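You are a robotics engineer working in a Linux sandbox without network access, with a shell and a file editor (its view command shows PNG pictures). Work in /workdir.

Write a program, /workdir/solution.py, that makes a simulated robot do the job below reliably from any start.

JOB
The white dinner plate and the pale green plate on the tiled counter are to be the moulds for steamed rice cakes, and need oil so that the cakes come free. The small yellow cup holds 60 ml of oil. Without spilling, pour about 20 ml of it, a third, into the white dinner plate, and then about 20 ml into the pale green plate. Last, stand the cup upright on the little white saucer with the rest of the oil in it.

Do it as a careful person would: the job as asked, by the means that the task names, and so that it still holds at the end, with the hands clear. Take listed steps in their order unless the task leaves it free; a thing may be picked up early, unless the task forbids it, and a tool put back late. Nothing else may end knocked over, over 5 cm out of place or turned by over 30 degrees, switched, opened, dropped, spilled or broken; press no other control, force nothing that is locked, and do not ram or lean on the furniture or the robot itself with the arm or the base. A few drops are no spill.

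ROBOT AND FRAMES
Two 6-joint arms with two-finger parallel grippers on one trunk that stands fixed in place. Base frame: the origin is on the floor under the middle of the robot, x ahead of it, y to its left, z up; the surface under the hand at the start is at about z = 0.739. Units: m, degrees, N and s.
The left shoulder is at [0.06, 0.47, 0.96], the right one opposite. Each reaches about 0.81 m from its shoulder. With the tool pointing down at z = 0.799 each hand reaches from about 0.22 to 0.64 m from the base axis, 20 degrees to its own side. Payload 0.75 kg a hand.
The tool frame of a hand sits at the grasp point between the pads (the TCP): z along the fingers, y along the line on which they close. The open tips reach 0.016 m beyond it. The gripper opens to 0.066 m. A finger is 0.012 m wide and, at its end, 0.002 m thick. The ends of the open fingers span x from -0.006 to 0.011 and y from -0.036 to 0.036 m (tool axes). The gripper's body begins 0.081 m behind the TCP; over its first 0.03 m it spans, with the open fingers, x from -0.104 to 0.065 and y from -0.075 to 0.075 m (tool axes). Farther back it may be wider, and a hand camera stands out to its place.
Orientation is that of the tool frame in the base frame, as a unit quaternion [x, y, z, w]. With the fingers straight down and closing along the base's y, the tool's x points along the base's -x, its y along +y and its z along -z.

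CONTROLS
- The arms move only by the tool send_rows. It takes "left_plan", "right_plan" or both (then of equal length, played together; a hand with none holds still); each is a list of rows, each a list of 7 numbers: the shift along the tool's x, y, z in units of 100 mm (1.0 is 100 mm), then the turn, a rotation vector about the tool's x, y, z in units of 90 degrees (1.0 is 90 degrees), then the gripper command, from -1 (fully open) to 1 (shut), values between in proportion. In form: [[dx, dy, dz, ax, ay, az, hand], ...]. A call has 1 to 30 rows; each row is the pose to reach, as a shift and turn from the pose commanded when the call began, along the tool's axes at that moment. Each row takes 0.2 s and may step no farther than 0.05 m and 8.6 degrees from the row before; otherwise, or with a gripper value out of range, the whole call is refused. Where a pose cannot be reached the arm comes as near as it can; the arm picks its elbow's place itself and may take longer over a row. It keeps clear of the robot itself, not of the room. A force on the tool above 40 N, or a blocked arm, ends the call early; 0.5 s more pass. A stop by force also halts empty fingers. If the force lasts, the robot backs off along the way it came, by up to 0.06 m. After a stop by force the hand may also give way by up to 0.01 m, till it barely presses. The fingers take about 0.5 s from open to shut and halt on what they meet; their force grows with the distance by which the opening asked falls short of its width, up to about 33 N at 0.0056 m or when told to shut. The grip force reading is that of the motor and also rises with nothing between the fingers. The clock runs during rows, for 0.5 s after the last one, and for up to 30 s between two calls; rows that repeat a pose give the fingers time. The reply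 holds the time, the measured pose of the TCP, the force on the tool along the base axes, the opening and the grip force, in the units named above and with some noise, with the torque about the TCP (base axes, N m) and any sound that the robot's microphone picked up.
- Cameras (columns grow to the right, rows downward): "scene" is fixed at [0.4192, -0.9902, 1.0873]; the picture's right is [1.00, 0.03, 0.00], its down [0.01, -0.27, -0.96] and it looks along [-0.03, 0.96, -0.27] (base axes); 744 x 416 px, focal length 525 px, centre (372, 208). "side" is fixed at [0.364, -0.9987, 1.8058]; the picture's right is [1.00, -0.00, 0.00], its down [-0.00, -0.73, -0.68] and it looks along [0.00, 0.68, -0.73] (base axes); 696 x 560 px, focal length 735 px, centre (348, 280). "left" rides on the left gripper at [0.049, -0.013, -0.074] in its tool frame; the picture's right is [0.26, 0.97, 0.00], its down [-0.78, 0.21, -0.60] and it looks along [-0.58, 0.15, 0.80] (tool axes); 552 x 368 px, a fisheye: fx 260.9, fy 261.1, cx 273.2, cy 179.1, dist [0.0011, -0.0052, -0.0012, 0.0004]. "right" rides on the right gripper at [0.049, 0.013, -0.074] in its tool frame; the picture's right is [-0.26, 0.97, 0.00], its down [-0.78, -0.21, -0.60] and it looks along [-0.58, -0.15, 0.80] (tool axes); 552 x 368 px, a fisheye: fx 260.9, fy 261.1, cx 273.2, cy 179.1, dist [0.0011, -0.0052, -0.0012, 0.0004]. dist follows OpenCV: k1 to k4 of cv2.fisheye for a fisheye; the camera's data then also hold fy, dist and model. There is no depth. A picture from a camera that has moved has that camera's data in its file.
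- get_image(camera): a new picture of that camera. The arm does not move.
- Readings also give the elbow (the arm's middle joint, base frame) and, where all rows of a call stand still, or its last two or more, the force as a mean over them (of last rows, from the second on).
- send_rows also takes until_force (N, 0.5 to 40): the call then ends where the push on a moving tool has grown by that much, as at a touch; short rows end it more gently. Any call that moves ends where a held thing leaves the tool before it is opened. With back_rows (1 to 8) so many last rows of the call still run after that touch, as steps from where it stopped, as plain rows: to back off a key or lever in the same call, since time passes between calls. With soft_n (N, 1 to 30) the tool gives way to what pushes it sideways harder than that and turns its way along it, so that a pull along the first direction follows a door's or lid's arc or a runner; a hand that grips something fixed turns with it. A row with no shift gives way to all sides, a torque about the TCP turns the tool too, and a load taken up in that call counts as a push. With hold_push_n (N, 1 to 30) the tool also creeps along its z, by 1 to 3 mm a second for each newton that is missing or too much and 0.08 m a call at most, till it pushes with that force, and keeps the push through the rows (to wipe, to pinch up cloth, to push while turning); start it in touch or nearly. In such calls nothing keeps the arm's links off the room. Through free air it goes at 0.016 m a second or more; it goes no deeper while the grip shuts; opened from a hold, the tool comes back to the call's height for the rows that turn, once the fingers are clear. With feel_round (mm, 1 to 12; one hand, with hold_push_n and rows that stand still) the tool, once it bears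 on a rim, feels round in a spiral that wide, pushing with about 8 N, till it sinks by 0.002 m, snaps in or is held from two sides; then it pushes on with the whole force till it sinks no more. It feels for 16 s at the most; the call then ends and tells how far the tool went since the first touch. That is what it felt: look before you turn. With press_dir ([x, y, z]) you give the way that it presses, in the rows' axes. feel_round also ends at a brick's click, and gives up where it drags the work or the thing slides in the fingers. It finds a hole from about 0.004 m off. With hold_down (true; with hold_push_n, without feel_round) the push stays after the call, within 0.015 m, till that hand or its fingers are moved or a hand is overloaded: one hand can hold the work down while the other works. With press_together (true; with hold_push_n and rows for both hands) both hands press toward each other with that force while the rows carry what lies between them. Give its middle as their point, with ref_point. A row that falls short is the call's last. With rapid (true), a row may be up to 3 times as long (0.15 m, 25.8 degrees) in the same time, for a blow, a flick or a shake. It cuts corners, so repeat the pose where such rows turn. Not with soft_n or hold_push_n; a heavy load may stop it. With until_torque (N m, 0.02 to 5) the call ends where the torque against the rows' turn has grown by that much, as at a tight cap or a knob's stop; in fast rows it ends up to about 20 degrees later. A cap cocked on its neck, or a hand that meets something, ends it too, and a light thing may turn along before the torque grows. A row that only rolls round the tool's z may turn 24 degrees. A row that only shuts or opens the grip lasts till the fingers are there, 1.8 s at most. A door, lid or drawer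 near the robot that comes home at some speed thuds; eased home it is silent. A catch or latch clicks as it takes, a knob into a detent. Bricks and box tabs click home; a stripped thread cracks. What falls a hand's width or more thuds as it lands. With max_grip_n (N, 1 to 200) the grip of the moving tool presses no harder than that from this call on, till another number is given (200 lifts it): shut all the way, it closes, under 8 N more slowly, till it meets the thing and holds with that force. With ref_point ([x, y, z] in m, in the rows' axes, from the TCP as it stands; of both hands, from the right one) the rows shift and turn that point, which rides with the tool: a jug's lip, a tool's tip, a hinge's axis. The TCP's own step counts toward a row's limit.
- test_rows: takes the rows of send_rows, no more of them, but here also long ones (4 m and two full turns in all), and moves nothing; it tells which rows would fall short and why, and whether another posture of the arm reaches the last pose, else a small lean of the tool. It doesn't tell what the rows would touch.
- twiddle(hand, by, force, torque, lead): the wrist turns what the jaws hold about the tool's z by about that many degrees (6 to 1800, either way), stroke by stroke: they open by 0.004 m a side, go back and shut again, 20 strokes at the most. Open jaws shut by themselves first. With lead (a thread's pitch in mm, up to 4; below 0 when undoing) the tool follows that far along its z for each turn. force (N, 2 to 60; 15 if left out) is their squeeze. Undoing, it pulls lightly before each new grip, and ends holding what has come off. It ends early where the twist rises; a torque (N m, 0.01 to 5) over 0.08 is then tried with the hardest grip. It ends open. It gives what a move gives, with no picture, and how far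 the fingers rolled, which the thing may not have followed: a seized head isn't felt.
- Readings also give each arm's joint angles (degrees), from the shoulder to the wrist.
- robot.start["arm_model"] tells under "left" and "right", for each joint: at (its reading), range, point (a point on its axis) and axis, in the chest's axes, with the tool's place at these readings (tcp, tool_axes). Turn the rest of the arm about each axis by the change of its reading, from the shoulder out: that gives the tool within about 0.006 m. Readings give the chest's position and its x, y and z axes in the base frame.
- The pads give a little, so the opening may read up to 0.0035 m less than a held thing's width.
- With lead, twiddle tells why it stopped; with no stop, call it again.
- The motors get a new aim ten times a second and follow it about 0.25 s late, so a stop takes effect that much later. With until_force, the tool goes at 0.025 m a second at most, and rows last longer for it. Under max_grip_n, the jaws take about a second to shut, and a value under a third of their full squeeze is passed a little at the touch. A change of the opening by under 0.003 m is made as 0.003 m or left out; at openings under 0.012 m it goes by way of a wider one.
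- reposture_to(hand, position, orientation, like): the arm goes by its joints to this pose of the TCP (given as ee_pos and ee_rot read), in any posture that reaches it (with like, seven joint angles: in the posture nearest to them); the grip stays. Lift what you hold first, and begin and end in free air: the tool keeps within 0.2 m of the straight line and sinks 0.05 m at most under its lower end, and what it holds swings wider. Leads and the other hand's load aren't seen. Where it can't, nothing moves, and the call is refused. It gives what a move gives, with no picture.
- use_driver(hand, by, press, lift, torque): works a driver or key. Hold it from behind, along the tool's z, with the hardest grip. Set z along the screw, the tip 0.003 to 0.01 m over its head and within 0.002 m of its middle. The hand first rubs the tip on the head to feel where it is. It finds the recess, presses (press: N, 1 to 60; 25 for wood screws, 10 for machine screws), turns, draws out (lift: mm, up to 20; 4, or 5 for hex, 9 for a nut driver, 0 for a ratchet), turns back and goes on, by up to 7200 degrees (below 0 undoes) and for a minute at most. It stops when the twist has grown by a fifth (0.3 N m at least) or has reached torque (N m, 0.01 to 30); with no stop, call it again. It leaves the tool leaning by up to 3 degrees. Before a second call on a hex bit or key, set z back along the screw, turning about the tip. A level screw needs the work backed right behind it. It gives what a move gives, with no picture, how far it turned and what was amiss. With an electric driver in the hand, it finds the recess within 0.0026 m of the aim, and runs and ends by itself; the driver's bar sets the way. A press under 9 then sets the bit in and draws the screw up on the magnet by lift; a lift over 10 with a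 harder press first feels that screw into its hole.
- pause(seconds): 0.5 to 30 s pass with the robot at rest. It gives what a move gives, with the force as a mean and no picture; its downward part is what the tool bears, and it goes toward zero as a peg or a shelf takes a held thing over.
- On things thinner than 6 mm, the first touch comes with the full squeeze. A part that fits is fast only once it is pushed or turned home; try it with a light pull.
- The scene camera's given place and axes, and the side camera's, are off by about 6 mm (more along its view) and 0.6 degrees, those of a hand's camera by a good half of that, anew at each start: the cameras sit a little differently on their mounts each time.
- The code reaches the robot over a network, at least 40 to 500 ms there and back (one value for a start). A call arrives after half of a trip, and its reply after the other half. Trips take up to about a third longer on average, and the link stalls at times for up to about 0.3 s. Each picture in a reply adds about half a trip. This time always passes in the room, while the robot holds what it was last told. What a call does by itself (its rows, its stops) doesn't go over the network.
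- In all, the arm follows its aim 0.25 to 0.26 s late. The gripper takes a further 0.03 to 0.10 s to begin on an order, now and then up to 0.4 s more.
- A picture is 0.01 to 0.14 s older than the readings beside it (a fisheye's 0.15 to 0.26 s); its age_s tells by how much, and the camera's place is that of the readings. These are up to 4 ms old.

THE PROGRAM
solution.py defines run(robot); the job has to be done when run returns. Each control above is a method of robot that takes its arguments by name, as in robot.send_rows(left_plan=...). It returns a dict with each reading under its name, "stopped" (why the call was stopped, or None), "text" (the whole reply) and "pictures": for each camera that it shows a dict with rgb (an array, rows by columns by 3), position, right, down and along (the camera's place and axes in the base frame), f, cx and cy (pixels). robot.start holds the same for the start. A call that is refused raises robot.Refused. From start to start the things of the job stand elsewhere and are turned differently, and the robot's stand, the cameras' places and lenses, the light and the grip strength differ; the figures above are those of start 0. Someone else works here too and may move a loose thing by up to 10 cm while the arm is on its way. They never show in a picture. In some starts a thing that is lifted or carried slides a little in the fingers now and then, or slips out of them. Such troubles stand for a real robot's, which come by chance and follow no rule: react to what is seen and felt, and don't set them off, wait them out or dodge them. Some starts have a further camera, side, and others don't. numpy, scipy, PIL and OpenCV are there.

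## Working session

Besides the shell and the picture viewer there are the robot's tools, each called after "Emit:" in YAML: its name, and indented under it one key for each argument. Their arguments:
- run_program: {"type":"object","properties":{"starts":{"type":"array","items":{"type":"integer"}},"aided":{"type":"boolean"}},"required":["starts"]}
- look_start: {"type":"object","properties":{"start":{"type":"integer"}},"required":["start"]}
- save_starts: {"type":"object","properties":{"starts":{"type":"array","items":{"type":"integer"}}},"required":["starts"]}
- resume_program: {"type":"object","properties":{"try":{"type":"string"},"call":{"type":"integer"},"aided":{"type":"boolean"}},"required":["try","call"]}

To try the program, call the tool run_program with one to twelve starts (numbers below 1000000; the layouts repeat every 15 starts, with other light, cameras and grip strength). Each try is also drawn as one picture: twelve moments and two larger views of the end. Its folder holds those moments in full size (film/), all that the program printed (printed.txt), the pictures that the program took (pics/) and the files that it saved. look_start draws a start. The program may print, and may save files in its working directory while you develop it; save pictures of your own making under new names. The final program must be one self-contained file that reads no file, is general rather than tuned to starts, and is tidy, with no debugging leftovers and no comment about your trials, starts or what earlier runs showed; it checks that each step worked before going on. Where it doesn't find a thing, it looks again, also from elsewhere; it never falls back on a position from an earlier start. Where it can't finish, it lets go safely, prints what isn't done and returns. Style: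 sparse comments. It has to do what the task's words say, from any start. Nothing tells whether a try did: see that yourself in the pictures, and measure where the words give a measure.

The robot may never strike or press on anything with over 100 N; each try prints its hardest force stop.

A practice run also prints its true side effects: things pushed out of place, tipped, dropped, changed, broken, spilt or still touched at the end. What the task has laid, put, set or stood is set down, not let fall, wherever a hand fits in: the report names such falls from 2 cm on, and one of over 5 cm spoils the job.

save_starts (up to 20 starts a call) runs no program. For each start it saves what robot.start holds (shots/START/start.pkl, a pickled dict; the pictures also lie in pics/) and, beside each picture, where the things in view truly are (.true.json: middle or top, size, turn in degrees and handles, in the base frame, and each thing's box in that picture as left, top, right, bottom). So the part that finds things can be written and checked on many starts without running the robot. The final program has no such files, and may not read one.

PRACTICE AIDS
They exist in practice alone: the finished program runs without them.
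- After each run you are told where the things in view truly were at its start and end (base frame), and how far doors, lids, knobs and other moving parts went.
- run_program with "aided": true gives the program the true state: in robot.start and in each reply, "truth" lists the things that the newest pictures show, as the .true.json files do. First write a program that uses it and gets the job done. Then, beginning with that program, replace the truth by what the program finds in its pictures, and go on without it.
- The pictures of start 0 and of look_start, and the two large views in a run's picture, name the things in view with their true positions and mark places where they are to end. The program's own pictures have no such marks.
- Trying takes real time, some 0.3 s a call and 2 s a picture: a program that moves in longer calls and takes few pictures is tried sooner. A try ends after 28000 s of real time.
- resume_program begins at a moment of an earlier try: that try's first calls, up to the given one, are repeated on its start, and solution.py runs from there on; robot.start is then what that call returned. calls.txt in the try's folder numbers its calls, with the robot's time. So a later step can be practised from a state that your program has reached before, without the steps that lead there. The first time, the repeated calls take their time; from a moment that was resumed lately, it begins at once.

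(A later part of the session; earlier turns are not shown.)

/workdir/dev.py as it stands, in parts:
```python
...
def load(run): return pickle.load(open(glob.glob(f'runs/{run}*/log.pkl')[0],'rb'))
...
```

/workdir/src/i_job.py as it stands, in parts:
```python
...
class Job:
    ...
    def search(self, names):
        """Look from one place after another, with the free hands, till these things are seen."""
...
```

Emit:
run_program:
  starts: [15,18,23,25,26,31,62,63,67,82,83,86]
  aided: true

```text
start 15: the program ran to its end; ended at 762 s after 389 calls; force stops 0; side effects: something was spilt; picture: runs/026_start15/film.png
truly, at the start (base frame, m): small cup middle [0.337, -0.14, 0.767], turned 101.0 degrees; dinner plate middle [0.422, -0.357, 0.749], turned 127.0 degrees; cake plate middle [0.422, 0.204, 0.75], turned -81.0 degrees; dipping saucer middle [0.608, -0.127, 0.75], turned -36.0 degrees; plastic colander middle [0.666, 0.17, 0.774], turned -90.0 degrees; steel dipper middle [0.752, -0.188, 1.262], turned 0.0 degrees; bag of garlic middle [0.689, 0.272, 1.16], turned -90.0 degrees; hand towel middle [0.762, -0.281, 1.187], its own corners [[0.739, -0.235, 1.139], [0.756, -0.346, 1.051], [0.766, -0.278, 1.367], [0.781, -0.236, 1.13]], 19% lying open
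truly, at the end (base frame, m): small cup middle [0.372, -0.133, 0.767], turned 121.0 degrees; dinner plate middle [0.422, -0.357, 0.749], turned 127.0 degrees; cake plate middle [0.422, 0.204, 0.75], turned -81.0 degrees; dipping saucer middle [0.608, -0.127, 0.75], turned -36.0 degrees; rice bowl middle [0.562, 0.425, 0.765], turned -60.0 degrees; bag of garlic middle [0.689, 0.272, 1.16], turned -90.0 degrees; dish rag middle [0.692, -0.372, 0.763], its own corners [[0.717, -0.283, 0.742], [0.711, -0.419, 0.742], [0.731, -0.432, 0.844], [0.581, -0.3, 0.743]], 43% lying open; infrared hob dial middle [0.41, 0.649, 0.769], turned to 0.0 degrees (shut 0.0, open 180.0); seasoning tub middle [0.62, 0.395, 1.331], turned -90.0 degrees; glass pot lid middle [0.695, 0.478, 0.843], turned -90.0 degrees; plastic colander middle [0.666, 0.17, 0.774], turned -90.0 degrees; small steel pot middle [0.695, 0.478, 0.78], turned -55.0 degrees
truly, parts that move: kitchen tap spout turns from -45 (shut) to 25 (open) degrees: 0 at the start, 0 to 0 on the way, 0 at the end; infrared hob dial turns from 0 (shut) to 180 (open) degrees: 0 at the start, 0 to 0 on the way, 0 at the end
36 ['oil 59.3', '1 l0 o-55 d21 OUT tilt 0 lost 0.3', '3 l0 o-55 d22 OUT tilt 0 lost 0.1', '13 l0 o-55 d19 slid 22 tilt 0 dw 1.1 lost 0.0', '16 l0 o-55 d18 OUT tilt 0 lost -0.0', '24 l0 o-55 d20 OUT tilt 0 lost 0.8', '31 l0 o-55 d20 OUT tilt 0 lost 1.4']
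poured {'dinner plate': 0.0, 'green plate': 0.0} left None t 760.6 real 2934 ["!! send_rows {'stopped': 'stopped in row 7 (right hand): the held thing left th", "EXC follow Upset('the cup slipped out of the fingers')", "!! send_rows {'stopped': 'stopped in row 7 (right hand): the held thing left th", "EXC follow Upset('the cup slipped out of the fingers')", "!! send_rows {'stopped': 'stopped in row 6 (right hand): the held thing left th"]

start 18: the program ran to its end; ended at 80 s after 59 calls; force stops 0; side effects: spilled 4 ml or g; something was spilt; picture: runs/026_start18/film.png
truly, at the start (base frame, m): small cup middle [0.398, 0.016, 0.767], turned -11.0 degrees; dinner plate middle [0.448, -0.342, 0.749], turned 66.0 degrees; cake plate middle [0.451, 0.213, 0.75], turned 9.0 degrees; dipping saucer middle [0.621, -0.14, 0.75], turned -78.0 degrees; dish rag middle [0.692, -0.372, 0.763], its own corners [[0.717, -0.283, 0.742], [0.711, -0.419, 0.742], [0.731, -0.432, 0.844], [0.581, -0.3, 0.743]], 43% lying open; steel dipper middle [0.752, -0.188, 1.262], turned 0.0 degrees; hand towel middle [0.762, -0.281, 1.187], its own corners [[0.739, -0.235, 1.139], [0.756, -0.346, 1.051], [0.766, -0.278, 1.367], [0.781, -0.236, 1.13]], 19% lying open; plastic colander middle [0.666, 0.17, 0.774], turned -90.0 degrees; bag of garlic middle [0.689, 0.272, 1.16], turned -90.0 degrees; round serving tray middle [0.77, -0.577, 0.99], turned -90.0 degrees; kitchen tap spout middle [0.686, -0.66, 0.976], turned to 0.0 degrees (shut -45.0, open 25.0)
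truly, at the end (base frame, m): small cup middle [0.384, 0.026, 0.767], turned -10.0 degrees; dinner plate middle [0.448, -0.342, 0.749], turned 66.0 degrees; cake plate middle [0.451, 0.213, 0.75], turned 9.0 degrees; dipping saucer middle [0.621, -0.14, 0.75], turned -78.0 degrees; plastic colander middle [0.666, 0.17, 0.774], turned -90.0 degrees; rice bowl middle [0.562, 0.425, 0.765], turned -60.0 degrees; bag of garlic middle [0.689, 0.272, 1.16], turned -90.0 degrees; seasoning tub middle [0.62, 0.395, 1.331], turned -90.0 degrees; infrared hob dial middle [0.41, 0.649, 0.769], turned to 0.0 degrees (shut 0.0, open 180.0); glass pot lid middle [0.695, 0.478, 0.843], turned -90.0 degrees; small steel pot middle [0.695, 0.478, 0.78], turned -55.0 degrees
truly, parts that move: kitchen tap spout turns from -45 (shut) to 25 (open) degrees: 0 at the start, 0 to 0 on the way, 0 at the end; infrared hob dial turns from 0 (shut) to 180 (open) degrees: 0 at the start, 0 to 0 on the way, 0 at the end
3 ['oil 59.0', '1 l8 o130 d20 OUT tilt 0 lost 0.0', '3 l8 o130 d17 OUT tilt 0 lost 4.2']
poured {'dinner plate': 0.0, 'green plate': 0.0} left None t 79.0 real 290 ["!! send_rows {'stopped': 'stopped in row 7 (right hand): the held thing left th", "EXC follow Upset('the cup slipped out of the fingers')", "!! send_rows {'stopped': 'stopped in row 7 (right hand): the held thing left th", "EXC follow Upset('the cup slipped out of the fingers')"]

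start 23: the program ran to its end; ended at 605 s after 353 calls; force stops 0; side effects: spilled 5 ml or g; something was spilt; picture: runs/026_start23/film.png
truly, at the start (base frame, m): small cup middle [0.409, -0.042, 0.767], turned 118.0 degrees; dinner plate middle [0.423, -0.271, 0.749], turned 59.0 degrees; cake plate middle [0.367, 0.127, 0.75], turned 83.0 degrees; dipping saucer middle [0.58, -0.016, 0.75], turned -153.0 degrees; plastic colander middle [0.666, 0.27, 0.774], turned -90.0 degrees
truly, at the end (base frame, m): small cup middle [0.435, -0.051, 0.767], turned 125.0 degrees; dinner plate middle [0.423, -0.271, 0.749], turned 59.0 degrees; cake plate middle [0.367, 0.127, 0.75], turned 83.0 degrees; dipping saucer middle [0.58, -0.016, 0.75], turned -153.0 degrees; bag of garlic middle [0.689, 0.372, 1.16], turned -90.0 degrees; dish rag middle [0.692, -0.271, 0.763], its own corners [[0.717, -0.183, 0.742], [0.711, -0.319, 0.742], [0.732, -0.331, 0.844], [0.581, -0.2, 0.743]], 43% lying open; rice bowl middle [0.562, 0.525, 0.765], turned -60.0 degrees; plastic colander middle [0.666, 0.27, 0.774], turned -90.0 degrees; glass pot lid middle [0.695, 0.578, 0.843], turned -90.0 degrees; hand towel middle [0.766, 0.185, 1.158], its own corners [[0.751, 0.25, 1.059], [0.764, 0.118, 1.107], [0.775, 0.128, 1.069], [0.785, 0.246, 1.107]], 17% lying open
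truly, parts that move: kitchen tap spout turns from -45 (shut) to 25 (open) degrees: 0 at the start, 0 to 0 on the way, 0 at the end; kitchen tap lever turns from 0 (shut) to 50 (open) degrees: 0 at the start, 0 to 0 on the way, 0 at the end
33 ['oil 59.2', '6 l0 o-55 d21 OUT tilt 0 lost 2.9', '26 l0 o-55 d21 slid 16 tilt 1 dw 1.1 lost -0.1', '27 l0 o-55 d18 OUT tilt 0 lost 0.0', '32 l0 o-55 d18 OUT tilt 0 lost 0.1', '33 l0 o-55 d22 OUT tilt 0 lost 1.4']
poured {'dinner plate': 0.0, 'green plate': 0.0} left None t 603.6 real 2235 ["!! send_rows {'stopped': 'stopped in row 7 (right hand): the held thing left th", "EXC follow Upset('the cup slipped out of the fingers')", "!! send_rows {'stopped': 'stopped in row 6 (right hand): the held thing left th", "EXC follow Upset('the cup slipped out of the fingers')", "!! send_rows {'stopped': 'stopped in row 7 (right hand): the held thing left th"]

start 25: the program ran to its end; ended at 246 s after 132 calls; force stops 0; side effects: spilled 10 ml or g; something was spilt; picture: runs/026_start25/film.png
truly, at the start (base frame, m): small cup middle [0.418, 0.035, 0.767], turned -17.0 degrees; dinner plate middle [0.407, -0.204, 0.749], turned -26.0 degrees; cake plate middle [0.418, 0.261, 0.75], turned 167.0 degrees; dipping saucer middle [0.587, 0.091, 0.75], turned 84.0 degrees; bag of garlic middle [0.689, 0.422, 1.16], turned -90.0 degrees; hand towel middle [0.766, 0.235, 1.158], its own corners [[0.751, 0.3, 1.059], [0.764, 0.168, 1.107], [0.775, 0.178, 1.069], [0.785, 0.296, 1.107]], 17% lying open; plastic colander middle [0.666, 0.32, 0.774], turned -90.0 degrees
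truly, at the end (base frame, m): small cup middle [0.415, 0.049, 0.767], turned -18.0 degrees; dinner plate middle [0.407, -0.204, 0.749], turned -26.0 degrees; cake plate middle [0.418, 0.261, 0.75], turned 167.0 degrees; dipping saucer middle [0.587, 0.091, 0.75], turned 84.0 degrees; bag of garlic middle [0.689, 0.422, 1.16], turned -90.0 degrees; plastic colander middle [0.666, 0.32, 0.774], turned -90.0 degrees; rice bowl middle [0.562, 0.575, 0.765], turned -60.0 degrees; dish rag middle [0.692, -0.221, 0.763], its own corners [[0.717, -0.133, 0.742], [0.711, -0.269, 0.742], [0.732, -0.281, 0.844], [0.581, -0.15, 0.743]], 43% lying open; seasoning tub middle [0.62, 0.545, 1.331], turned -90.0 degrees; hand towel middle [0.766, 0.235, 1.158], its own corners [[0.751, 0.3, 1.059], [0.764, 0.168, 1.107], [0.775, 0.178, 1.069], [0.785, 0.296, 1.107]], 17% lying open
truly, parts that move: kitchen tap spout turns from -45 (shut) to 25 (open) degrees: 0 at the start, 0 to 0 on the way, 0 at the end; kitchen tap lever turns from 0 (shut) to 50 (open) degrees: 0 at the start, 0 to 0 on the way, 0 at the end
11 ['oil 58.9', '10 l12 o130 d21 OUT tilt 0 lost 1.7', '11 l12 o130 d18 OUT tilt 0 lost 8.1']
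poured {'dinner plate': 0.0, 'green plate': 0.0} left None t 243.6 real 898 ["!! send_rows {'stopped': 'stopped in row 7 (right hand): the held thing left th", "EXC follow Upset('the cup slipped out of the fingers')", "!! send_rows {'stopped': 'stopped in row 7 (right hand): the held thing left th", "EXC follow Upset('the cup slipped out of the fingers')"]

start 26: the program ran to its end; ended at 650 s after 427 calls; force stops 3, the hardest at 40 N; side effects: spilled 4 ml or g; something was spilt; picture: runs/026_start26/film.png
truly, at the start (base frame, m): small cup middle [0.446, -0.022, 0.767], turned -98.0 degrees; dinner plate middle [0.421, -0.263, 0.749], turned 77.0 degrees; cake plate middle [0.393, 0.226, 0.75], turned 143.0 degrees; dipping saucer middle [0.612, -0.154, 0.75], turned 91.0 degrees; bag of garlic middle [0.689, 0.322, 1.16], turned -90.0 degrees; steel dipper middle [0.752, -0.138, 1.262], turned 0.0 degrees; plastic colander middle [0.666, 0.22, 0.774], turned -90.0 degrees; hand towel middle [0.766, 0.135, 1.158], its own corners [[0.751, 0.199, 1.059], [0.764, 0.067, 1.107], [0.775, 0.078, 1.069], [0.785, 0.195, 1.107]], 17% lying open
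truly, at the end (base frame, m): small cup middle [0.474, 0.02, 0.767], turned -59.0 degrees; dinner plate middle [0.421, -0.263, 0.749], turned 77.0 degrees; cake plate middle [0.393, 0.226, 0.75], turned 143.0 degrees; dipping saucer middle [0.612, -0.154, 0.75], turned 91.0 degrees; plastic colander middle [0.666, 0.22, 0.774], turned -90.0 degrees; kitchen tap spout middle [0.686, -0.61, 0.976], turned to 0.0 degrees (shut -45.0, open 25.0); dish rag middle [0.692, -0.322, 0.763], its own corners [[0.717, -0.233, 0.742], [0.711, -0.369, 0.742], [0.731, -0.382, 0.844], [0.581, -0.25, 0.743]], 43% lying open; round serving tray middle [0.77, -0.527, 0.99], turned -90.0 degrees; hand towel middle [0.762, -0.231, 1.187], its own corners [[0.739, -0.185, 1.139], [0.756, -0.296, 1.051], [0.766, -0.228, 1.367], [0.781, -0.186, 1.13]], 19% lying open; kitchen tap lever middle [0.679, -0.577, 0.788], turned to 0.0 degrees (shut 0.0, open 50.0); rice bowl middle [0.562, 0.475, 0.765], turned -60.0 degrees
truly, parts that move: kitchen tap spout turns from -45 (shut) to 25 (open) degrees: 0 at the start, 0 to 0 on the way, 0 at the end; kitchen tap lever turns from 0 (shut) to 50 (open) degrees: 0 at the start, 0 to 0 on the way, 0 at the end; infrared hob dial turns from 0 (shut) to 180 (open) degrees: 0 at the start, 0 to 0 on the way, 0 at the end
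34 ['oil 59.1', '1 l8 o50 d21 OUT tilt 9 lost 2.3', '7 l-6 o-55 d19 OUT tilt 0 lost -0.2', '9 l-6 o-55 d18 OUT tilt 0 lost 0.6', '18 l-6 o55 d17 OUT tilt 0 lost -0.7', '29 l-6 o-55 d19 OUT tilt 0 lost 0.4', '30 l-6 o-55 d20 OUT tilt 0 lost 0.1', '34 l-6 o-55 d16 OUT tilt 0 lost 0.7']
poured {'dinner plate': 0.0, 'green plate': 0.0} left None t 648.7 real 3459 ["!! send_rows {'stopped': 'stopped in row 5 (right hand): the held thing left th", "EXC follow Upset('the cup slipped out of the fingers')", "!! send_rows {'stopped': 'stopped in row 7 (left hand): the held thing left the", "EXC follow Upset('the cup slipped out of the fingers')", "!! send_rows {'stopped': 'stopped in row 7 (left hand): the held thing left the"]

start 31: the program ran to its end; ended at 234 s after 162 calls; force stops 0; side effects: spilled 6 ml or g; something was spilt; picture: runs/026_start31/film.png
truly, at the start (base frame, m): small cup middle [0.367, -0.011, 0.767], turned 139.0 degrees; dinner plate middle [0.442, -0.218, 0.749], turned 14.0 degrees; cake plate middle [0.423, 0.245, 0.75], turned -64.0 degrees; dipping saucer middle [0.507, 0.002, 0.75], turned -48.0 degrees; bag of garlic middle [0.689, 0.372, 1.16], turned -90.0 degrees; plastic colander middle [0.666, 0.27, 0.774], turned -90.0 degrees; hand towel middle [0.766, 0.185, 1.158], its own corners [[0.751, 0.249, 1.059], [0.764, 0.117, 1.107], [0.775, 0.128, 1.069], [0.785, 0.245, 1.107]], 17% lying open
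truly, at the end (base frame, m): small cup middle [0.402, -0.005, 0.767], turned 146.0 degrees; dinner plate middle [0.442, -0.218, 0.749], turned 14.0 degrees; cake plate middle [0.423, 0.245, 0.75], turned -64.0 degrees; dipping saucer middle [0.507, 0.002, 0.75], turned -48.0 degrees; bag of garlic middle [0.689, 0.372, 1.16], turned -90.0 degrees; rice bowl middle [0.562, 0.525, 0.765], turned -60.0 degrees; dish rag middle [0.692, -0.272, 0.763], its own corners [[0.717, -0.183, 0.742], [0.711, -0.319, 0.742], [0.731, -0.332, 0.844], [0.581, -0.2, 0.743]], 43% lying open; plastic colander middle [0.666, 0.27, 0.774], turned -90.0 degrees; glass pot lid middle [0.695, 0.578, 0.843], turned -90.0 degrees; hand towel middle [0.766, 0.185, 1.158], its own corners [[0.751, 0.249, 1.059], [0.764, 0.117, 1.107], [0.775, 0.128, 1.069], [0.785, 0.245, 1.107]], 17% lying open
truly, parts that move: kitchen tap spout turns from -45 (shut) to 25 (open) degrees: 0 at the start, 0 to 0 on the way, 0 at the end; kitchen tap lever turns from 0 (shut) to 50 (open) degrees: 0 at the start, 0 to 0 on the way, 0 at the end
14 ['oil 59.0', '7 l0 o-55 d19 OUT tilt 0 lost 3.0', '14 l0 o-55 d19 slid 36 tilt 20 dw 2.0 lost 2.3']
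poured {'dinner plate': 0.0, 'green plate': 0.0} left None t 233.5 real 1065 ["!! send_rows {'stopped': 'stopped in row 7 (right hand): the held thing left th", "EXC follow Upset('the cup slipped out of the fingers')", "!! send_rows {'stopped': 'stopped in row 1 (right hand): the held thing left th", "EXC follow Upset('the cup slipped out of the fingers')"]

start 62: the program ran to its end; ended at 249 s after 159 calls; force stops 0; side effects: spilled 10 ml or g; something was spilt; picture: runs/026_start62/film.png
truly, at the start (base frame, m): small cup middle [0.353, 0.077, 0.767], turned 161.0 degrees; dinner plate middle [0.409, -0.139, 0.749], turned -173.0 degrees; cake plate middle [0.393, 0.28, 0.75], turned -117.0 degrees; dipping saucer middle [0.613, 0.052, 0.75], turned 10.0 degrees
truly, at the end (base frame, m): small cup middle [0.354, 0.079, 0.767], turned 164.0 degrees; dinner plate middle [0.409, -0.139, 0.749], turned -173.0 degrees; cake plate middle [0.393, 0.28, 0.75], turned -117.0 degrees; dipping saucer middle [0.613, 0.052, 0.75], turned 10.0 degrees; kitchen tap spout middle [0.686, -0.51, 0.976], turned to 0.0 degrees (shut -45.0, open 25.0); plastic colander middle [0.666, 0.32, 0.774], turned -90.0 degrees; kitchen tap lever middle [0.679, -0.477, 0.788], turned to 0.0 degrees (shut 0.0, open 50.0); round serving tray middle [0.77, -0.427, 0.99], turned -90.0 degrees; dish rag middle [0.692, -0.221, 0.763], its own corners [[0.717, -0.133, 0.742], [0.711, -0.269, 0.742], [0.732, -0.281, 0.844], [0.581, -0.15, 0.743]], 43% lying open
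truly, parts that move: kitchen tap spout turns from -45 (shut) to 25 (open) degrees: 0 at the start, 0 to 0 on the way, 0 at the end; kitchen tap lever turns from 0 (shut) to 50 (open) degrees: 0 at the start, 0 to 0 on the way, 0 at the end
13 ['oil 58.9', '6 l0 o-55 d21 slid 21 tilt 0 dw 1.2 lost -0.1', '13 l0 o-55 d21 OUT tilt 0 lost 9.1']
poured {'dinner plate': 0.0, 'green plate': 0.0} left None t 247.6 real 946 ["!! send_rows {'stopped': 'stopped in row 1 (left hand): the held thing left the", "EXC follow Upset('the cup slipped out of the fingers')"]

start 63: the program ran to its end; ended at 343 s after 223 calls; force stops 0; side effects: spilled 4 ml or g; something was spilt; picture: runs/026_start63/film.png
truly, at the start (base frame, m): small cup middle [0.398, 0.016, 0.767], turned -11.0 degrees; dinner plate middle [0.448, -0.342, 0.749], turned 66.0 degrees; cake plate middle [0.451, 0.213, 0.75], turned 9.0 degrees; dipping saucer middle [0.621, -0.14, 0.75], turned -78.0 degrees; bag of garlic middle [0.689, 0.272, 1.16], turned -90.0 degrees; plastic colander middle [0.666, 0.17, 0.774], turned -90.0 degrees; steel dipper middle [0.752, -0.188, 1.262], turned 0.0 degrees
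truly, at the end (base frame, m): small cup middle [0.412, 0.03, 0.767], turned -11.0 degrees; dinner plate middle [0.448, -0.342, 0.749], turned 66.0 degrees; cake plate middle [0.451, 0.213, 0.75], turned 9.0 degrees; dipping saucer middle [0.621, -0.14, 0.75], turned -78.0 degrees; plastic colander middle [0.666, 0.17, 0.774], turned -90.0 degrees; rice bowl middle [0.562, 0.425, 0.765], turned -60.0 degrees; bag of garlic middle [0.689, 0.272, 1.16], turned -90.0 degrees; seasoning tub middle [0.62, 0.395, 1.331], turned -90.0 degrees; infrared hob dial middle [0.41, 0.649, 0.769], turned to 0.0 degrees (shut 0.0, open 180.0); glass pot lid middle [0.695, 0.478, 0.843], turned -90.0 degrees; small steel pot middle [0.695, 0.478, 0.78], turned -55.0 degrees
truly, parts that move: kitchen tap spout turns from -45 (shut) to 25 (open) degrees: 0 at the start, 0 to 0 on the way, 0 at the end; infrared hob dial turns from 0 (shut) to 180 (open) degrees: 0 at the start, 0 to 0 on the way, 0 at the end
18 ['oil 59.2', '10 l8 o130 d18 slid 23 tilt 2 dw 1.2 lost -0.1', '18 l8 o130 d17 OUT tilt 0 lost 4.3']
poured {'dinner plate': 0.0, 'green plate': 0.0} left None t 341.2 real 1315 ["!! send_rows {'stopped': 'stopped in row 7 (right hand): the held thing left th", "EXC follow Upset('the cup slipped out of the fingers')"]

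start 67: the program ran to its end; ended at 610 s after 373 calls; force stops 0; side effects: something was spilt; picture: runs/026_start67/film.png
truly, at the start (base frame, m): small cup middle [0.418, -0.025, 0.767], turned 64.0 degrees; dinner plate middle [0.436, -0.226, 0.749], turned 153.0 degrees; cake plate middle [0.435, 0.277, 0.75], turned -160.0 degrees; dipping saucer middle [0.538, 0.0, 0.75], turned -36.0 degrees; plastic colander middle [0.666, 0.27, 0.774], turned -90.0 degrees; bag of garlic middle [0.689, 0.372, 1.16], turned -90.0 degrees; dish rag middle [0.692, -0.272, 0.763], its own corners [[0.717, -0.183, 0.742], [0.711, -0.319, 0.742], [0.731, -0.332, 0.844], [0.581, -0.2, 0.743]], 43% lying open; steel dipper middle [0.752, -0.088, 1.262], turned 0.0 degrees; hand towel middle [0.766, 0.185, 1.158], its own corners [[0.751, 0.249, 1.059], [0.764, 0.117, 1.107], [0.775, 0.128, 1.069], [0.785, 0.245, 1.107]], 17% lying open; hand towel middle [0.762, -0.181, 1.187], its own corners [[0.739, -0.135, 1.139], [0.756, -0.246, 1.051], [0.766, -0.178, 1.367], [0.782, -0.136, 1.13]], 19% lying open
truly, at the end (base frame, m): small cup middle [0.418, -0.021, 0.767], turned 68.0 degrees; dinner plate middle [0.436, -0.226, 0.749], turned 153.0 degrees; cake plate middle [0.435, 0.277, 0.75], turned -160.0 degrees; dipping saucer middle [0.538, 0.0, 0.75], turned -36.0 degrees; bag of garlic middle [0.689, 0.372, 1.16], turned -90.0 degrees; rice bowl middle [0.562, 0.525, 0.765], turned -60.0 degrees; dish rag middle [0.692, -0.272, 0.763], its own corners [[0.717, -0.183, 0.742], [0.711, -0.319, 0.742], [0.731, -0.332, 0.844], [0.581, -0.2, 0.743]], 43% lying open; plastic colander middle [0.666, 0.27, 0.774], turned -90.0 degrees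; seasoning tub middle [0.62, 0.495, 1.331], turned -90.0 degrees; glass pot lid middle [0.695, 0.578, 0.843], turned -90.0 degrees; hand towel middle [0.766, 0.185, 1.158], its own corners [[0.751, 0.249, 1.059], [0.764, 0.117, 1.107], [0.775, 0.128, 1.069], [0.785, 0.245, 1.107]], 17% lying open
truly, parts that move: kitchen tap lever turns from 0 (shut) to 50 (open) degrees: 0 at the start, 0 to 0 on the way, 0 at the end; kitchen tap spout turns from -45 (shut) to 25 (open) degrees: 0 at the start, 0 to 0 on the way, 0 at the end
36 ['oil 59.1', '1 l0 o-55 d22 OUT tilt 0 lost 0.4', '23 l0 o-55 d19 OUT tilt 0 lost 2.4', '26 l0 o-55 d18 OUT tilt 0 lost -0.1']
poured {'dinner plate': 0.0, 'green plate': 0.0} left None t 609.4 real 2250 ["!! send_rows {'stopped': 'stopped in row 7 (right hand): the held thing left th", "EXC follow Upset('the cup slipped out of the fingers')", "!! send_rows {'stopped': 'stopped in row 7 (right hand): the held thing left th", "EXC follow Upset('the cup slipped out of the fingers')", "!! send_rows {'stopped': 'stopped in row 7 (right hand): the held thing left th"]

start 82: the program ran to its end; ended at 619 s after 395 calls; force stops 0; side effects: spilled 3 ml or g; something was spilt; picture: runs/026_start82/film.png
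truly, at the start (base frame, m): small cup middle [0.418, -0.025, 0.767], turned 64.0 degrees; dinner plate middle [0.436, -0.226, 0.749], turned 153.0 degrees; cake plate middle [0.435, 0.277, 0.75], turned -160.0 degrees; dipping saucer middle [0.538, 0.0, 0.75], turned -36.0 degrees; plastic colander middle [0.666, 0.27, 0.774], turned -90.0 degrees; bag of garlic middle [0.689, 0.372, 1.16], turned -90.0 degrees; dish rag middle [0.692, -0.272, 0.763], its own corners [[0.717, -0.183, 0.742], [0.711, -0.319, 0.742], [0.731, -0.332, 0.844], [0.581, -0.2, 0.743]], 43% lying open; steel dipper middle [0.752, -0.088, 1.262], turned 0.0 degrees; hand towel middle [0.766, 0.185, 1.158], its own corners [[0.751, 0.249, 1.059], [0.764, 0.117, 1.107], [0.775, 0.128, 1.069], [0.785, 0.245, 1.107]], 17% lying open; hand towel middle [0.762, -0.181, 1.187], its own corners [[0.739, -0.135, 1.139], [0.756, -0.246, 1.051], [0.766, -0.178, 1.367], [0.782, -0.136, 1.13]], 19% lying open
truly, at the end (base frame, m): small cup middle [0.412, 0.017, 0.767], turned 68.0 degrees; dinner plate middle [0.436, -0.226, 0.749], turned 153.0 degrees; cake plate middle [0.435, 0.277, 0.75], turned -160.0 degrees; dipping saucer middle [0.538, 0.0, 0.75], turned -36.0 degrees; bag of garlic middle [0.689, 0.372, 1.16], turned -90.0 degrees; rice bowl middle [0.562, 0.525, 0.765], turned -60.0 degrees; plastic colander middle [0.666, 0.27, 0.774], turned -90.0 degrees; dish rag middle [0.692, -0.272, 0.763], its own corners [[0.717, -0.183, 0.742], [0.711, -0.319, 0.742], [0.731, -0.332, 0.844], [0.581, -0.2, 0.743]], 43% lying open; glass pot lid middle [0.695, 0.578, 0.843], turned -90.0 degrees; hand towel middle [0.766, 0.185, 1.158], its own corners [[0.751, 0.249, 1.059], [0.764,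 0.117, 1.107], [0.775, 0.128, 1.069], [0.785, 0.245, 1.107]], 17% lying open
truly, parts that move: kitchen tap spout turns from -45 (shut) to 25 (open) degrees: 0 at the start, 0 to 0 on the way, 0 at the end; kitchen tap lever turns from 0 (shut) to 50 (open) degrees: 0 at the start, 0 to 0 on the way, 0 at the end
36 ['oil 59.2', '8 l0 o-55 d21 OUT tilt 0 lost 0.4', '11 l0 o-55 d20 OUT tilt 0 lost 1.2', '13 l0 o55 d22 OUT tilt 0 lost 0.1', '23 l0 o55 d21 OUT tilt 0 lost 0.0', '27 l-6 o55 d22 slid 6 tilt 4 dw 1.4 lost 1.3', '34 l-6 o55 d18 OUT tilt 0 lost -0.1']
poured {'dinner plate': 0.0, 'green plate': 0.0} left None t 618.3 real 2897 ["!! send_rows {'stopped': 'stopped in row 7 (right hand): the held thing left th", "EXC follow Upset('the cup slipped out of the fingers')", "!! send_rows {'stopped': 'stopped in row 7 (right hand): the held thing left th", "EXC follow Upset('the cup slipped out of the fingers')", "!! send_rows {'stopped': 'stopped in row 7 (right hand): the held thing left th"]

start 83: the program ran to its end; ended at 699 s after 362 calls; force stops 0; side effects: none; picture: runs/026_start83/film.png
truly, at the start (base frame, m): small cup middle [0.409, -0.042, 0.767], turned 118.0 degrees; dinner plate middle [0.423, -0.271, 0.749], turned 59.0 degrees; cake plate middle [0.367, 0.127, 0.75], turned 82.0 degrees; dipping saucer middle [0.58, -0.016, 0.75], turned -153.0 degrees; dish rag middle [0.692, -0.272, 0.763], its own corners [[0.717, -0.183, 0.742], [0.711, -0.319, 0.742], [0.731, -0.332, 0.844], [0.581, -0.2, 0.743]], 43% lying open; steel dipper middle [0.752, -0.088, 1.262], turned 0.0 degrees; hand towel middle [0.762, -0.181, 1.187], its own corners [[0.739, -0.135, 1.139], [0.756, -0.246, 1.051], [0.766, -0.178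, 1.367], [0.782, -0.136, 1.13]], 19% lying open; plastic colander middle [0.666, 0.27, 0.774], turned -90.0 degrees
truly, at the end (base frame, m): small cup middle [0.432, -0.048, 0.767], turned 123.0 degrees; dinner plate middle [0.423, -0.271, 0.749], turned 59.0 degrees; cake plate middle [0.367, 0.127, 0.75], turned 82.0 degrees; dipping saucer middle [0.58, -0.016, 0.75], turned -153.0 degrees; bag of garlic middle [0.689, 0.372, 1.16], turned -90.0 degrees; dish rag middle [0.692, -0.272, 0.763], its own corners [[0.717, -0.183, 0.742], [0.711, -0.319, 0.742], [0.731, -0.332, 0.844], [0.581, -0.2, 0.743]], 43% lying open; rice bowl middle [0.562, 0.525, 0.765], turned -60.0 degrees; plastic colander middle [0.666, 0.27, 0.774], turned -90.0 degrees; glass pot lid middle [0.695, 0.578, 0.843], turned -90.0 degrees; hand towel middle [0.766, 0.185, 1.158], its own corners [[0.751, 0.249, 1.059], [0.764, 0.117, 1.107], [0.775, 0.128, 1.069], [0.785, 0.245, 1.107]], 17% lying open
truly, parts that move: kitchen tap spout turns from -45 (shut) to 25 (open) degrees: 0 at the start, 0 to 0 on the way, 0 at the end; kitchen tap lever turns from 0 (shut) to 50 (open) degrees: 0 at the start, 0 to 0 on the way, 0 at the end
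36 ['oil 59.2', '18 l0 o-55 d19 slid 19 tilt 2 dw 1.0 lost -0.2', '27 l0 o-55 d21 OUT tilt 0 lost 0.4']
poured {'dinner plate': 0.0, 'green plate': 0.0} left None t 698.3 real 2381 ["!! send_rows {'stopped': 'stopped in row 7 (right hand): the held thing left th", "EXC follow Upset('the cup slipped out of the fingers')"]

start 86: the program ran to its end; ended at 704 s after 436 calls; force stops 0; side effects: something was spilt; picture: runs/026_start86/film.png
truly, at the start (base frame, m): small cup middle [0.446, -0.022, 0.767], turned -98.0 degrees; dinner plate middle [0.421, -0.263, 0.749], turned 77.0 degrees; cake plate middle [0.393, 0.226, 0.75], turned 143.0 degrees; dipping saucer middle [0.612, -0.154, 0.75], turned 91.0 degrees; steel dipper middle [0.752, -0.138, 1.262], turned 0.0 degrees
truly, at the end (base frame, m): small cup middle [0.536, -0.045, 0.767], turned -45.0 degrees; dinner plate middle [0.421, -0.263, 0.749], turned 77.0 degrees; cake plate middle [0.393, 0.226, 0.75], turned 143.0 degrees; dipping saucer middle [0.612, -0.154, 0.75], turned 91.0 degrees; plastic colander middle [0.666, 0.22, 0.774], turned -90.0 degrees; bag of garlic middle [0.689, 0.322, 1.16], turned -90.0 degrees; dish rag middle [0.692, -0.322, 0.763], its own corners [[0.717, -0.233, 0.742], [0.711, -0.369, 0.742], [0.731, -0.382, 0.844], [0.581, -0.25, 0.743]], 43% lying open; rice bowl middle [0.562, 0.475, 0.765], turned -60.0 degrees; seasoning tub middle [0.62, 0.445, 1.331], turned -90.0 degrees; glass pot lid middle [0.695, 0.528, 0.843], turned -90.0 degrees; infrared hob dial middle [0.41, 0.699, 0.769], turned to 0.0 degrees (shut 0.0, open 180.0); small steel pot middle [0.695, 0.528, 0.78], turned -55.0 degrees
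truly, parts that move: kitchen tap spout turns from -45 (shut) to 25 (open) degrees: 0 at the start, 0 to 0 on the way, 0 at the end; kitchen tap lever turns from 0 (shut) to 50 (open) degrees: 0 at the start, 0 to 0 on the way, 0 at the end; infrared hob dial turns from 0 (shut) to 180 (open) degrees: 0 at the start, 0 to 0 on the way, 0 at the end
36 ['oil 59.2', '6 l8 o50 d17 slid 13 tilt 0 dw 0.3 lost 0.1', '17 l16 o130 d19 OUT tilt 0 lost 0.1', '23 l20 o130 d17 OUT tilt 0 lost 1.4', '28 l16 o130 d21 OUT tilt 0 lost 0.4']
poured {'dinner plate': 0.0, 'green plate': 0.0} left None t 703.5 real 3245 ["!! send_rows {'stopped': 'stopped in row 7 (left hand): the held thing left the", "EXC follow Upset('the cup slipped out of the fingers')", "!! send_rows {'stopped': 'stopped in row 7 (left hand): the held thing left the", "EXC follow Upset('the cup slipped out of the fingers')", "!! send_rows {'stopped': 'stopped in row 6 (left hand): the held thing left the"]
```

```bash
cd /workdir && cat > t71.py <<'E'
import pickle,sys,glob,re,ast,numpy as np
from scipy.spatial.transform import Rotation
rows=[]
for d in sorted(glob.glob(f'runs/{sys.argv[1]}_*')):
    L=[x for x in pickle.load(open(d+'/log.pkl','rb')) if x['kind']=='call']
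    tally=ast.literal_eval(open(d+'/printed.txt').readline().split(' ',1)[1])
    ev={int(re.match(r'\d+',t).group()):t for t in tally if re.match(r'\d+\w? ',t)}
    def cup(x):
        t=[t for t in x['reply'].get('truth',[]) if t['name']=='small cup']
        if not t: return None
        t=t[0]; y=np.radians(t['yaw']); return np.array(t['centre'])-0.019*np.array([np.cos(y),np.sin(y),0]),t['yaw'],t.get('tilt')
    n=0
    for i,x in enumerate(L):
        if x['kw'].get('max_grip_n') in (3,3.0) :
            n+=1
            if n not in ev: continue
            side='right' if 'right_plan' in x['kw'] else 'left'
            j0=i+1 if L[i+1]['kw'].get('max_grip_n') else i
            r0=L[j0]['reply']; R=Rotation.from_quat(r0[side+'_ee_rot']).as_matrix(); c0=cup(L[j0])
            j=j0+1
            for k in range(j0+1,j0+5):
                if L[k]['reply'].get('stopped'): j=k; break
                if L[k]['name']!='send_rows' or 'max_grip_n' in L[k]['kw']: break
            r=L[j]['reply']; c=cup(L[j]); 
            if c is None or c0 is None: continue
            dx=(c[0]-c0[0])*1e3; hx=R[:,0].copy(); hx[2]=0; hx/=np.linalg.norm(hx); hy=R[:,1]
            hm=(np.array(r[side+'_ee_pos'])-r0[side+'_ee_pos'])*1e3
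            m=re.search(r'lost (\S+)',ev[n])
            rows.append((float(m.group(1)) if m else 99,f"{d[9:]:8s} {ev[n]:52s} call+{j-j0} {str(r.get('stopped'))[11:16]:5s} hand x{hm@hx:3.0f} y{hm@hy:3.0f} z{hm[2]:3.0f} cup x{dx@hx:4.0f} y{dx@hy:4.0f} yaw{c[1]-c0[1]:4.0f} w {r[side+'_grip_width']} f {r[side+'_grasp_force']}"))
for r in sorted(rows): print(r[1])
E
python3 t71.py 026
```

```text
start26  18 l-6 o55 d17 OUT tilt 0 lost -0.7                  call+1 row 7 hand x  1 y -1 z 36 cup x  -4 y   0 yaw  -3 w 0.0 f 19.8
start26  7 l-6 o-55 d19 OUT tilt 0 lost -0.2                  call+1 row 7 hand x  3 y  2 z 39 cup x  -1 y  -6 yaw   1 w 0.0 f 19.6
start83  18 l0 o-55 d19 slid 19 tilt 2 dw 1.0 lost -0.2       call+1       hand x  1 y -1 z 37 cup x   0 y  -1 yaw  -1 w 0.05 f 33.7
start23  26 l0 o-55 d21 slid 16 tilt 1 dw 1.1 lost -0.1       call+1       hand x -2 y  3 z 40 cup x  -3 y   4 yaw   0 w 0.0499 f 33.2
start62  6 l0 o-55 d21 slid 21 tilt 0 dw 1.2 lost -0.1        call+1       hand x  0 y -0 z 34 cup x  -2 y  -0 yaw   1 w 0.0502 f 30.1
start63  10 l8 o130 d18 slid 23 tilt 2 dw 1.2 lost -0.1       call+1       hand x -0 y -2 z 34 cup x   2 y   0 yaw   0 w 0.0502 f 32.9
start67  26 l0 o-55 d18 OUT tilt 0 lost -0.1                  call+1 row 7 hand x  0 y  4 z 41 cup x  -9 y   6 yaw  -3 w 0.0 f 24.7
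start82  34 l-6 o55 d18 OUT tilt 0 lost -0.1                  call+1 row 7 hand x  1 y  2 z 38 cup x  -8 y   2 yaw   6 w 0.0 f 26.0
start15  13 l0 o-55 d19 slid 22 tilt 0 dw 1.1 lost 0.0        call+1       hand x -0 y -0 z 34 cup x  -2 y  -0 yaw   0 w 0.0502 f 23.5
start15  16 l0 o-55 d18 OUT tilt 0 lost -0.0                  call+1 row 6 hand x -0 y -1 z 36 cup x   1 y  -0 yaw   1 w 0.0 f 19.0
start18  1 l8 o130 d20 OUT tilt 0 lost 0.0                    call+1 row 7 hand x -4 y -5 z 46 cup x   0 y   5 yaw  -1 w 0.0 f 17.5
start23  27 l0 o-55 d18 OUT tilt 0 lost 0.0                   call+1 row 6 hand x -1 y  2 z 38 cup x  -5 y   2 yaw   2 w 0.0 f 25.1
start82  23 l0 o55 d21 OUT tilt 0 lost 0.0                    call+1 row 7 hand x  2 y  2 z 38 cup x  -5 y -10 yaw  -4 w 0.0 f 20.2
start15  3 l0 o-55 d22 OUT tilt 0 lost 0.1                    call+1 row 7 hand x -1 y  2 z 37 cup x  -7 y  -2 yaw   3 w 0.0 f 17.1
start23  32 l0 o-55 d18 OUT tilt 0 lost 0.1                   call+1 row 7 hand x -1 y  1 z 39 cup x  -6 y -10 yaw   2 w 0.0 f 26.1
start26  30 l-6 o-55 d20 OUT tilt 0 lost 0.1                  call+1 row 7 hand x  1 y  3 z 43 cup x  -2 y   0 yaw   0 w 0.0 f 15.5
start82  13 l0 o55 d22 OUT tilt 0 lost 0.1                    call+1 row 7 hand x  2 y  1 z 40 cup x   0 y -18 yaw  -3 w 0.0 f 26.1
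start86  17 l16 o130 d19 OUT tilt 0 lost 0.1                  call+1 row 7 hand x -1 y -1 z 41 cup x   9 y   6 yaw   0 w 0.0 f 23.5
start86  6 l8 o50 d17 slid 13 tilt 0 dw 0.3 lost 0.1          call+1       hand x -2 y -1 z 40 cup x  -2 y   0 yaw   2 w 0.049 f 31.7
start15  1 l0 o-55 d21 OUT tilt 0 lost 0.3                    call+1 row 7 hand x -0 y  1 z 36 cup x -10 y  -2 yaw  -2 w 0.0 f 16.7
start26  29 l-6 o-55 d19 OUT tilt 0 lost 0.4                  call+1 row 7 hand x  2 y  1 z 41 cup x  -2 y  -9 yaw   9 w 0.0 f 20.1
start67  1 l0 o-55 d22 OUT tilt 0 lost 0.4                    call+1 row 7 hand x -0 y  3 z 41 cup x  -7 y  -9 yaw   2 w 0.0 f 26.1
start82  8 l0 o-55 d21 OUT tilt 0 lost 0.4                    call+1 row 7 hand x  0 y  2 z 37 cup x  -3 y  -2 yaw   2 w 0.0 f 23.2
start83  27 l0 o-55 d21 OUT tilt 0 lost 0.4                   call+1 row 7 hand x -2 y  2 z 42 cup x  -4 y  -3 yaw  -1 w 0.0 f 25.6
start86  28 l16 o130 d21 OUT tilt 0 lost 0.4                  call+3 row 6 hand x -1 y -0 z -4 cup x -50 y   0 yaw  63 w 0.0 f 25.7
start26  9 l-6 o-55 d18 OUT tilt 0 lost 0.6                   call+1 row 7 hand x  3 y  2 z 45 cup x  -4 y -11 yaw   0 w 0.0 f 19.3
start26  34 l-6 o-55 d16 OUT tilt 0 lost 0.7                  call+1 row 7 hand x  0 y  2 z 37 cup x  -1 y   0 yaw   1 w 0.0 f 17.3
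start15  24 l0 o-55 d20 OUT tilt 0 lost 0.8                   call+1 row 7 hand x -1 y  1 z 36 cup x  -3 y  -0 yaw   5 w 0.0 f 18.1
start82  11 l0 o-55 d20 OUT tilt 0 lost 1.2                   call+1 row 7 hand x  1 y  3 z 40 cup x   7 y  11 yaw  -1 w 0.0 f 24.5
start82  27 l-6 o55 d22 slid 6 tilt 4 dw 1.4 lost 1.3         call+1       hand x -1 y  1 z 34 cup x  -1 y   1 yaw   0 w 0.0501 f 1.7
start15  31 l0 o-55 d20 OUT tilt 0 lost 1.4                   call+1 row 7 hand x -0 y  1 z 36 cup x  -2 y  19 yaw   3 w 0.0 f 17.3
start23  33 l0 o-55 d22 OUT tilt 0 lost 1.4                   call+1 row 7 hand x -3 y  2 z 44 cup x   1 y   1 yaw  -3 w 0.0 f 22.9
start86  23 l20 o130 d17 OUT tilt 0 lost 1.4                  call+1 row 7 hand x -1 y  1 z 39 cup x  18 y   5 yaw   2 w 0.0 f 25.6
start25  10 l12 o130 d21 OUT tilt 0 lost 1.7                  call+1 row 7 hand x -3 y -1 z 45 cup x  13 y   3 yaw   3 w 0.0 f 25.1
start26  1 l8 o50 d21 OUT tilt 9 lost 2.3                     call+2 row 5 hand x -4 y -2 z 24 cup x -14 y  21 yaw  32 w 0.0 f 19.6
start31  14 l0 o-55 d19 slid 36 tilt 20 dw 2.0 lost 2.3       call+1       hand x -1 y  3 z 37 cup x -14 y   7 yaw  -6 w 0.052 f 0.0
start67  23 l0 o-55 d19 OUT tilt 0 lost 2.4                   call+1 row 7 hand x  0 y  1 z 40 cup x -10 y  -4 yaw   3 w 0.0 f 23.0
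start23  6 l0 o-55 d21 OUT tilt 0 lost 2.9                    call+1 row 7 hand x -2 y  2 z 38 cup x  -9 y  -6 yaw   1 w 0.0 f 24.9
start31  7 l0 o-55 d19 OUT tilt 0 lost 3.0                    call+1 row 7 hand x -0 y  4 z 39 cup x  -8 y -11 yaw   1 w 0.0 f 19.8
start18  3 l8 o130 d17 OUT tilt 0 lost 4.2                    call+1 row 7 hand x -4 y -2 z 48 cup x   3 y  10 yaw   1 w 0.0 f 23.9
start63  18 l8 o130 d17 OUT tilt 0 lost 4.3                   call+1 row 7 hand x -1 y -2 z 42 cup x   9 y   4 yaw   0 w 0.0 f 23.6
start25  11 l12 o130 d18 OUT tilt 0 lost 8.1                  call+1 row 7 hand x -2 y -1 z 44 cup x -12 y   6 yaw  -5 w 0.0 f 25.5
start62  13 l0 o-55 d21 OUT tilt 0 lost 9.1                   call+2 row 1 hand x -0 y  0 z 36 cup x  -2 y   3 yaw  -1 w 0.0 f 23.6
```

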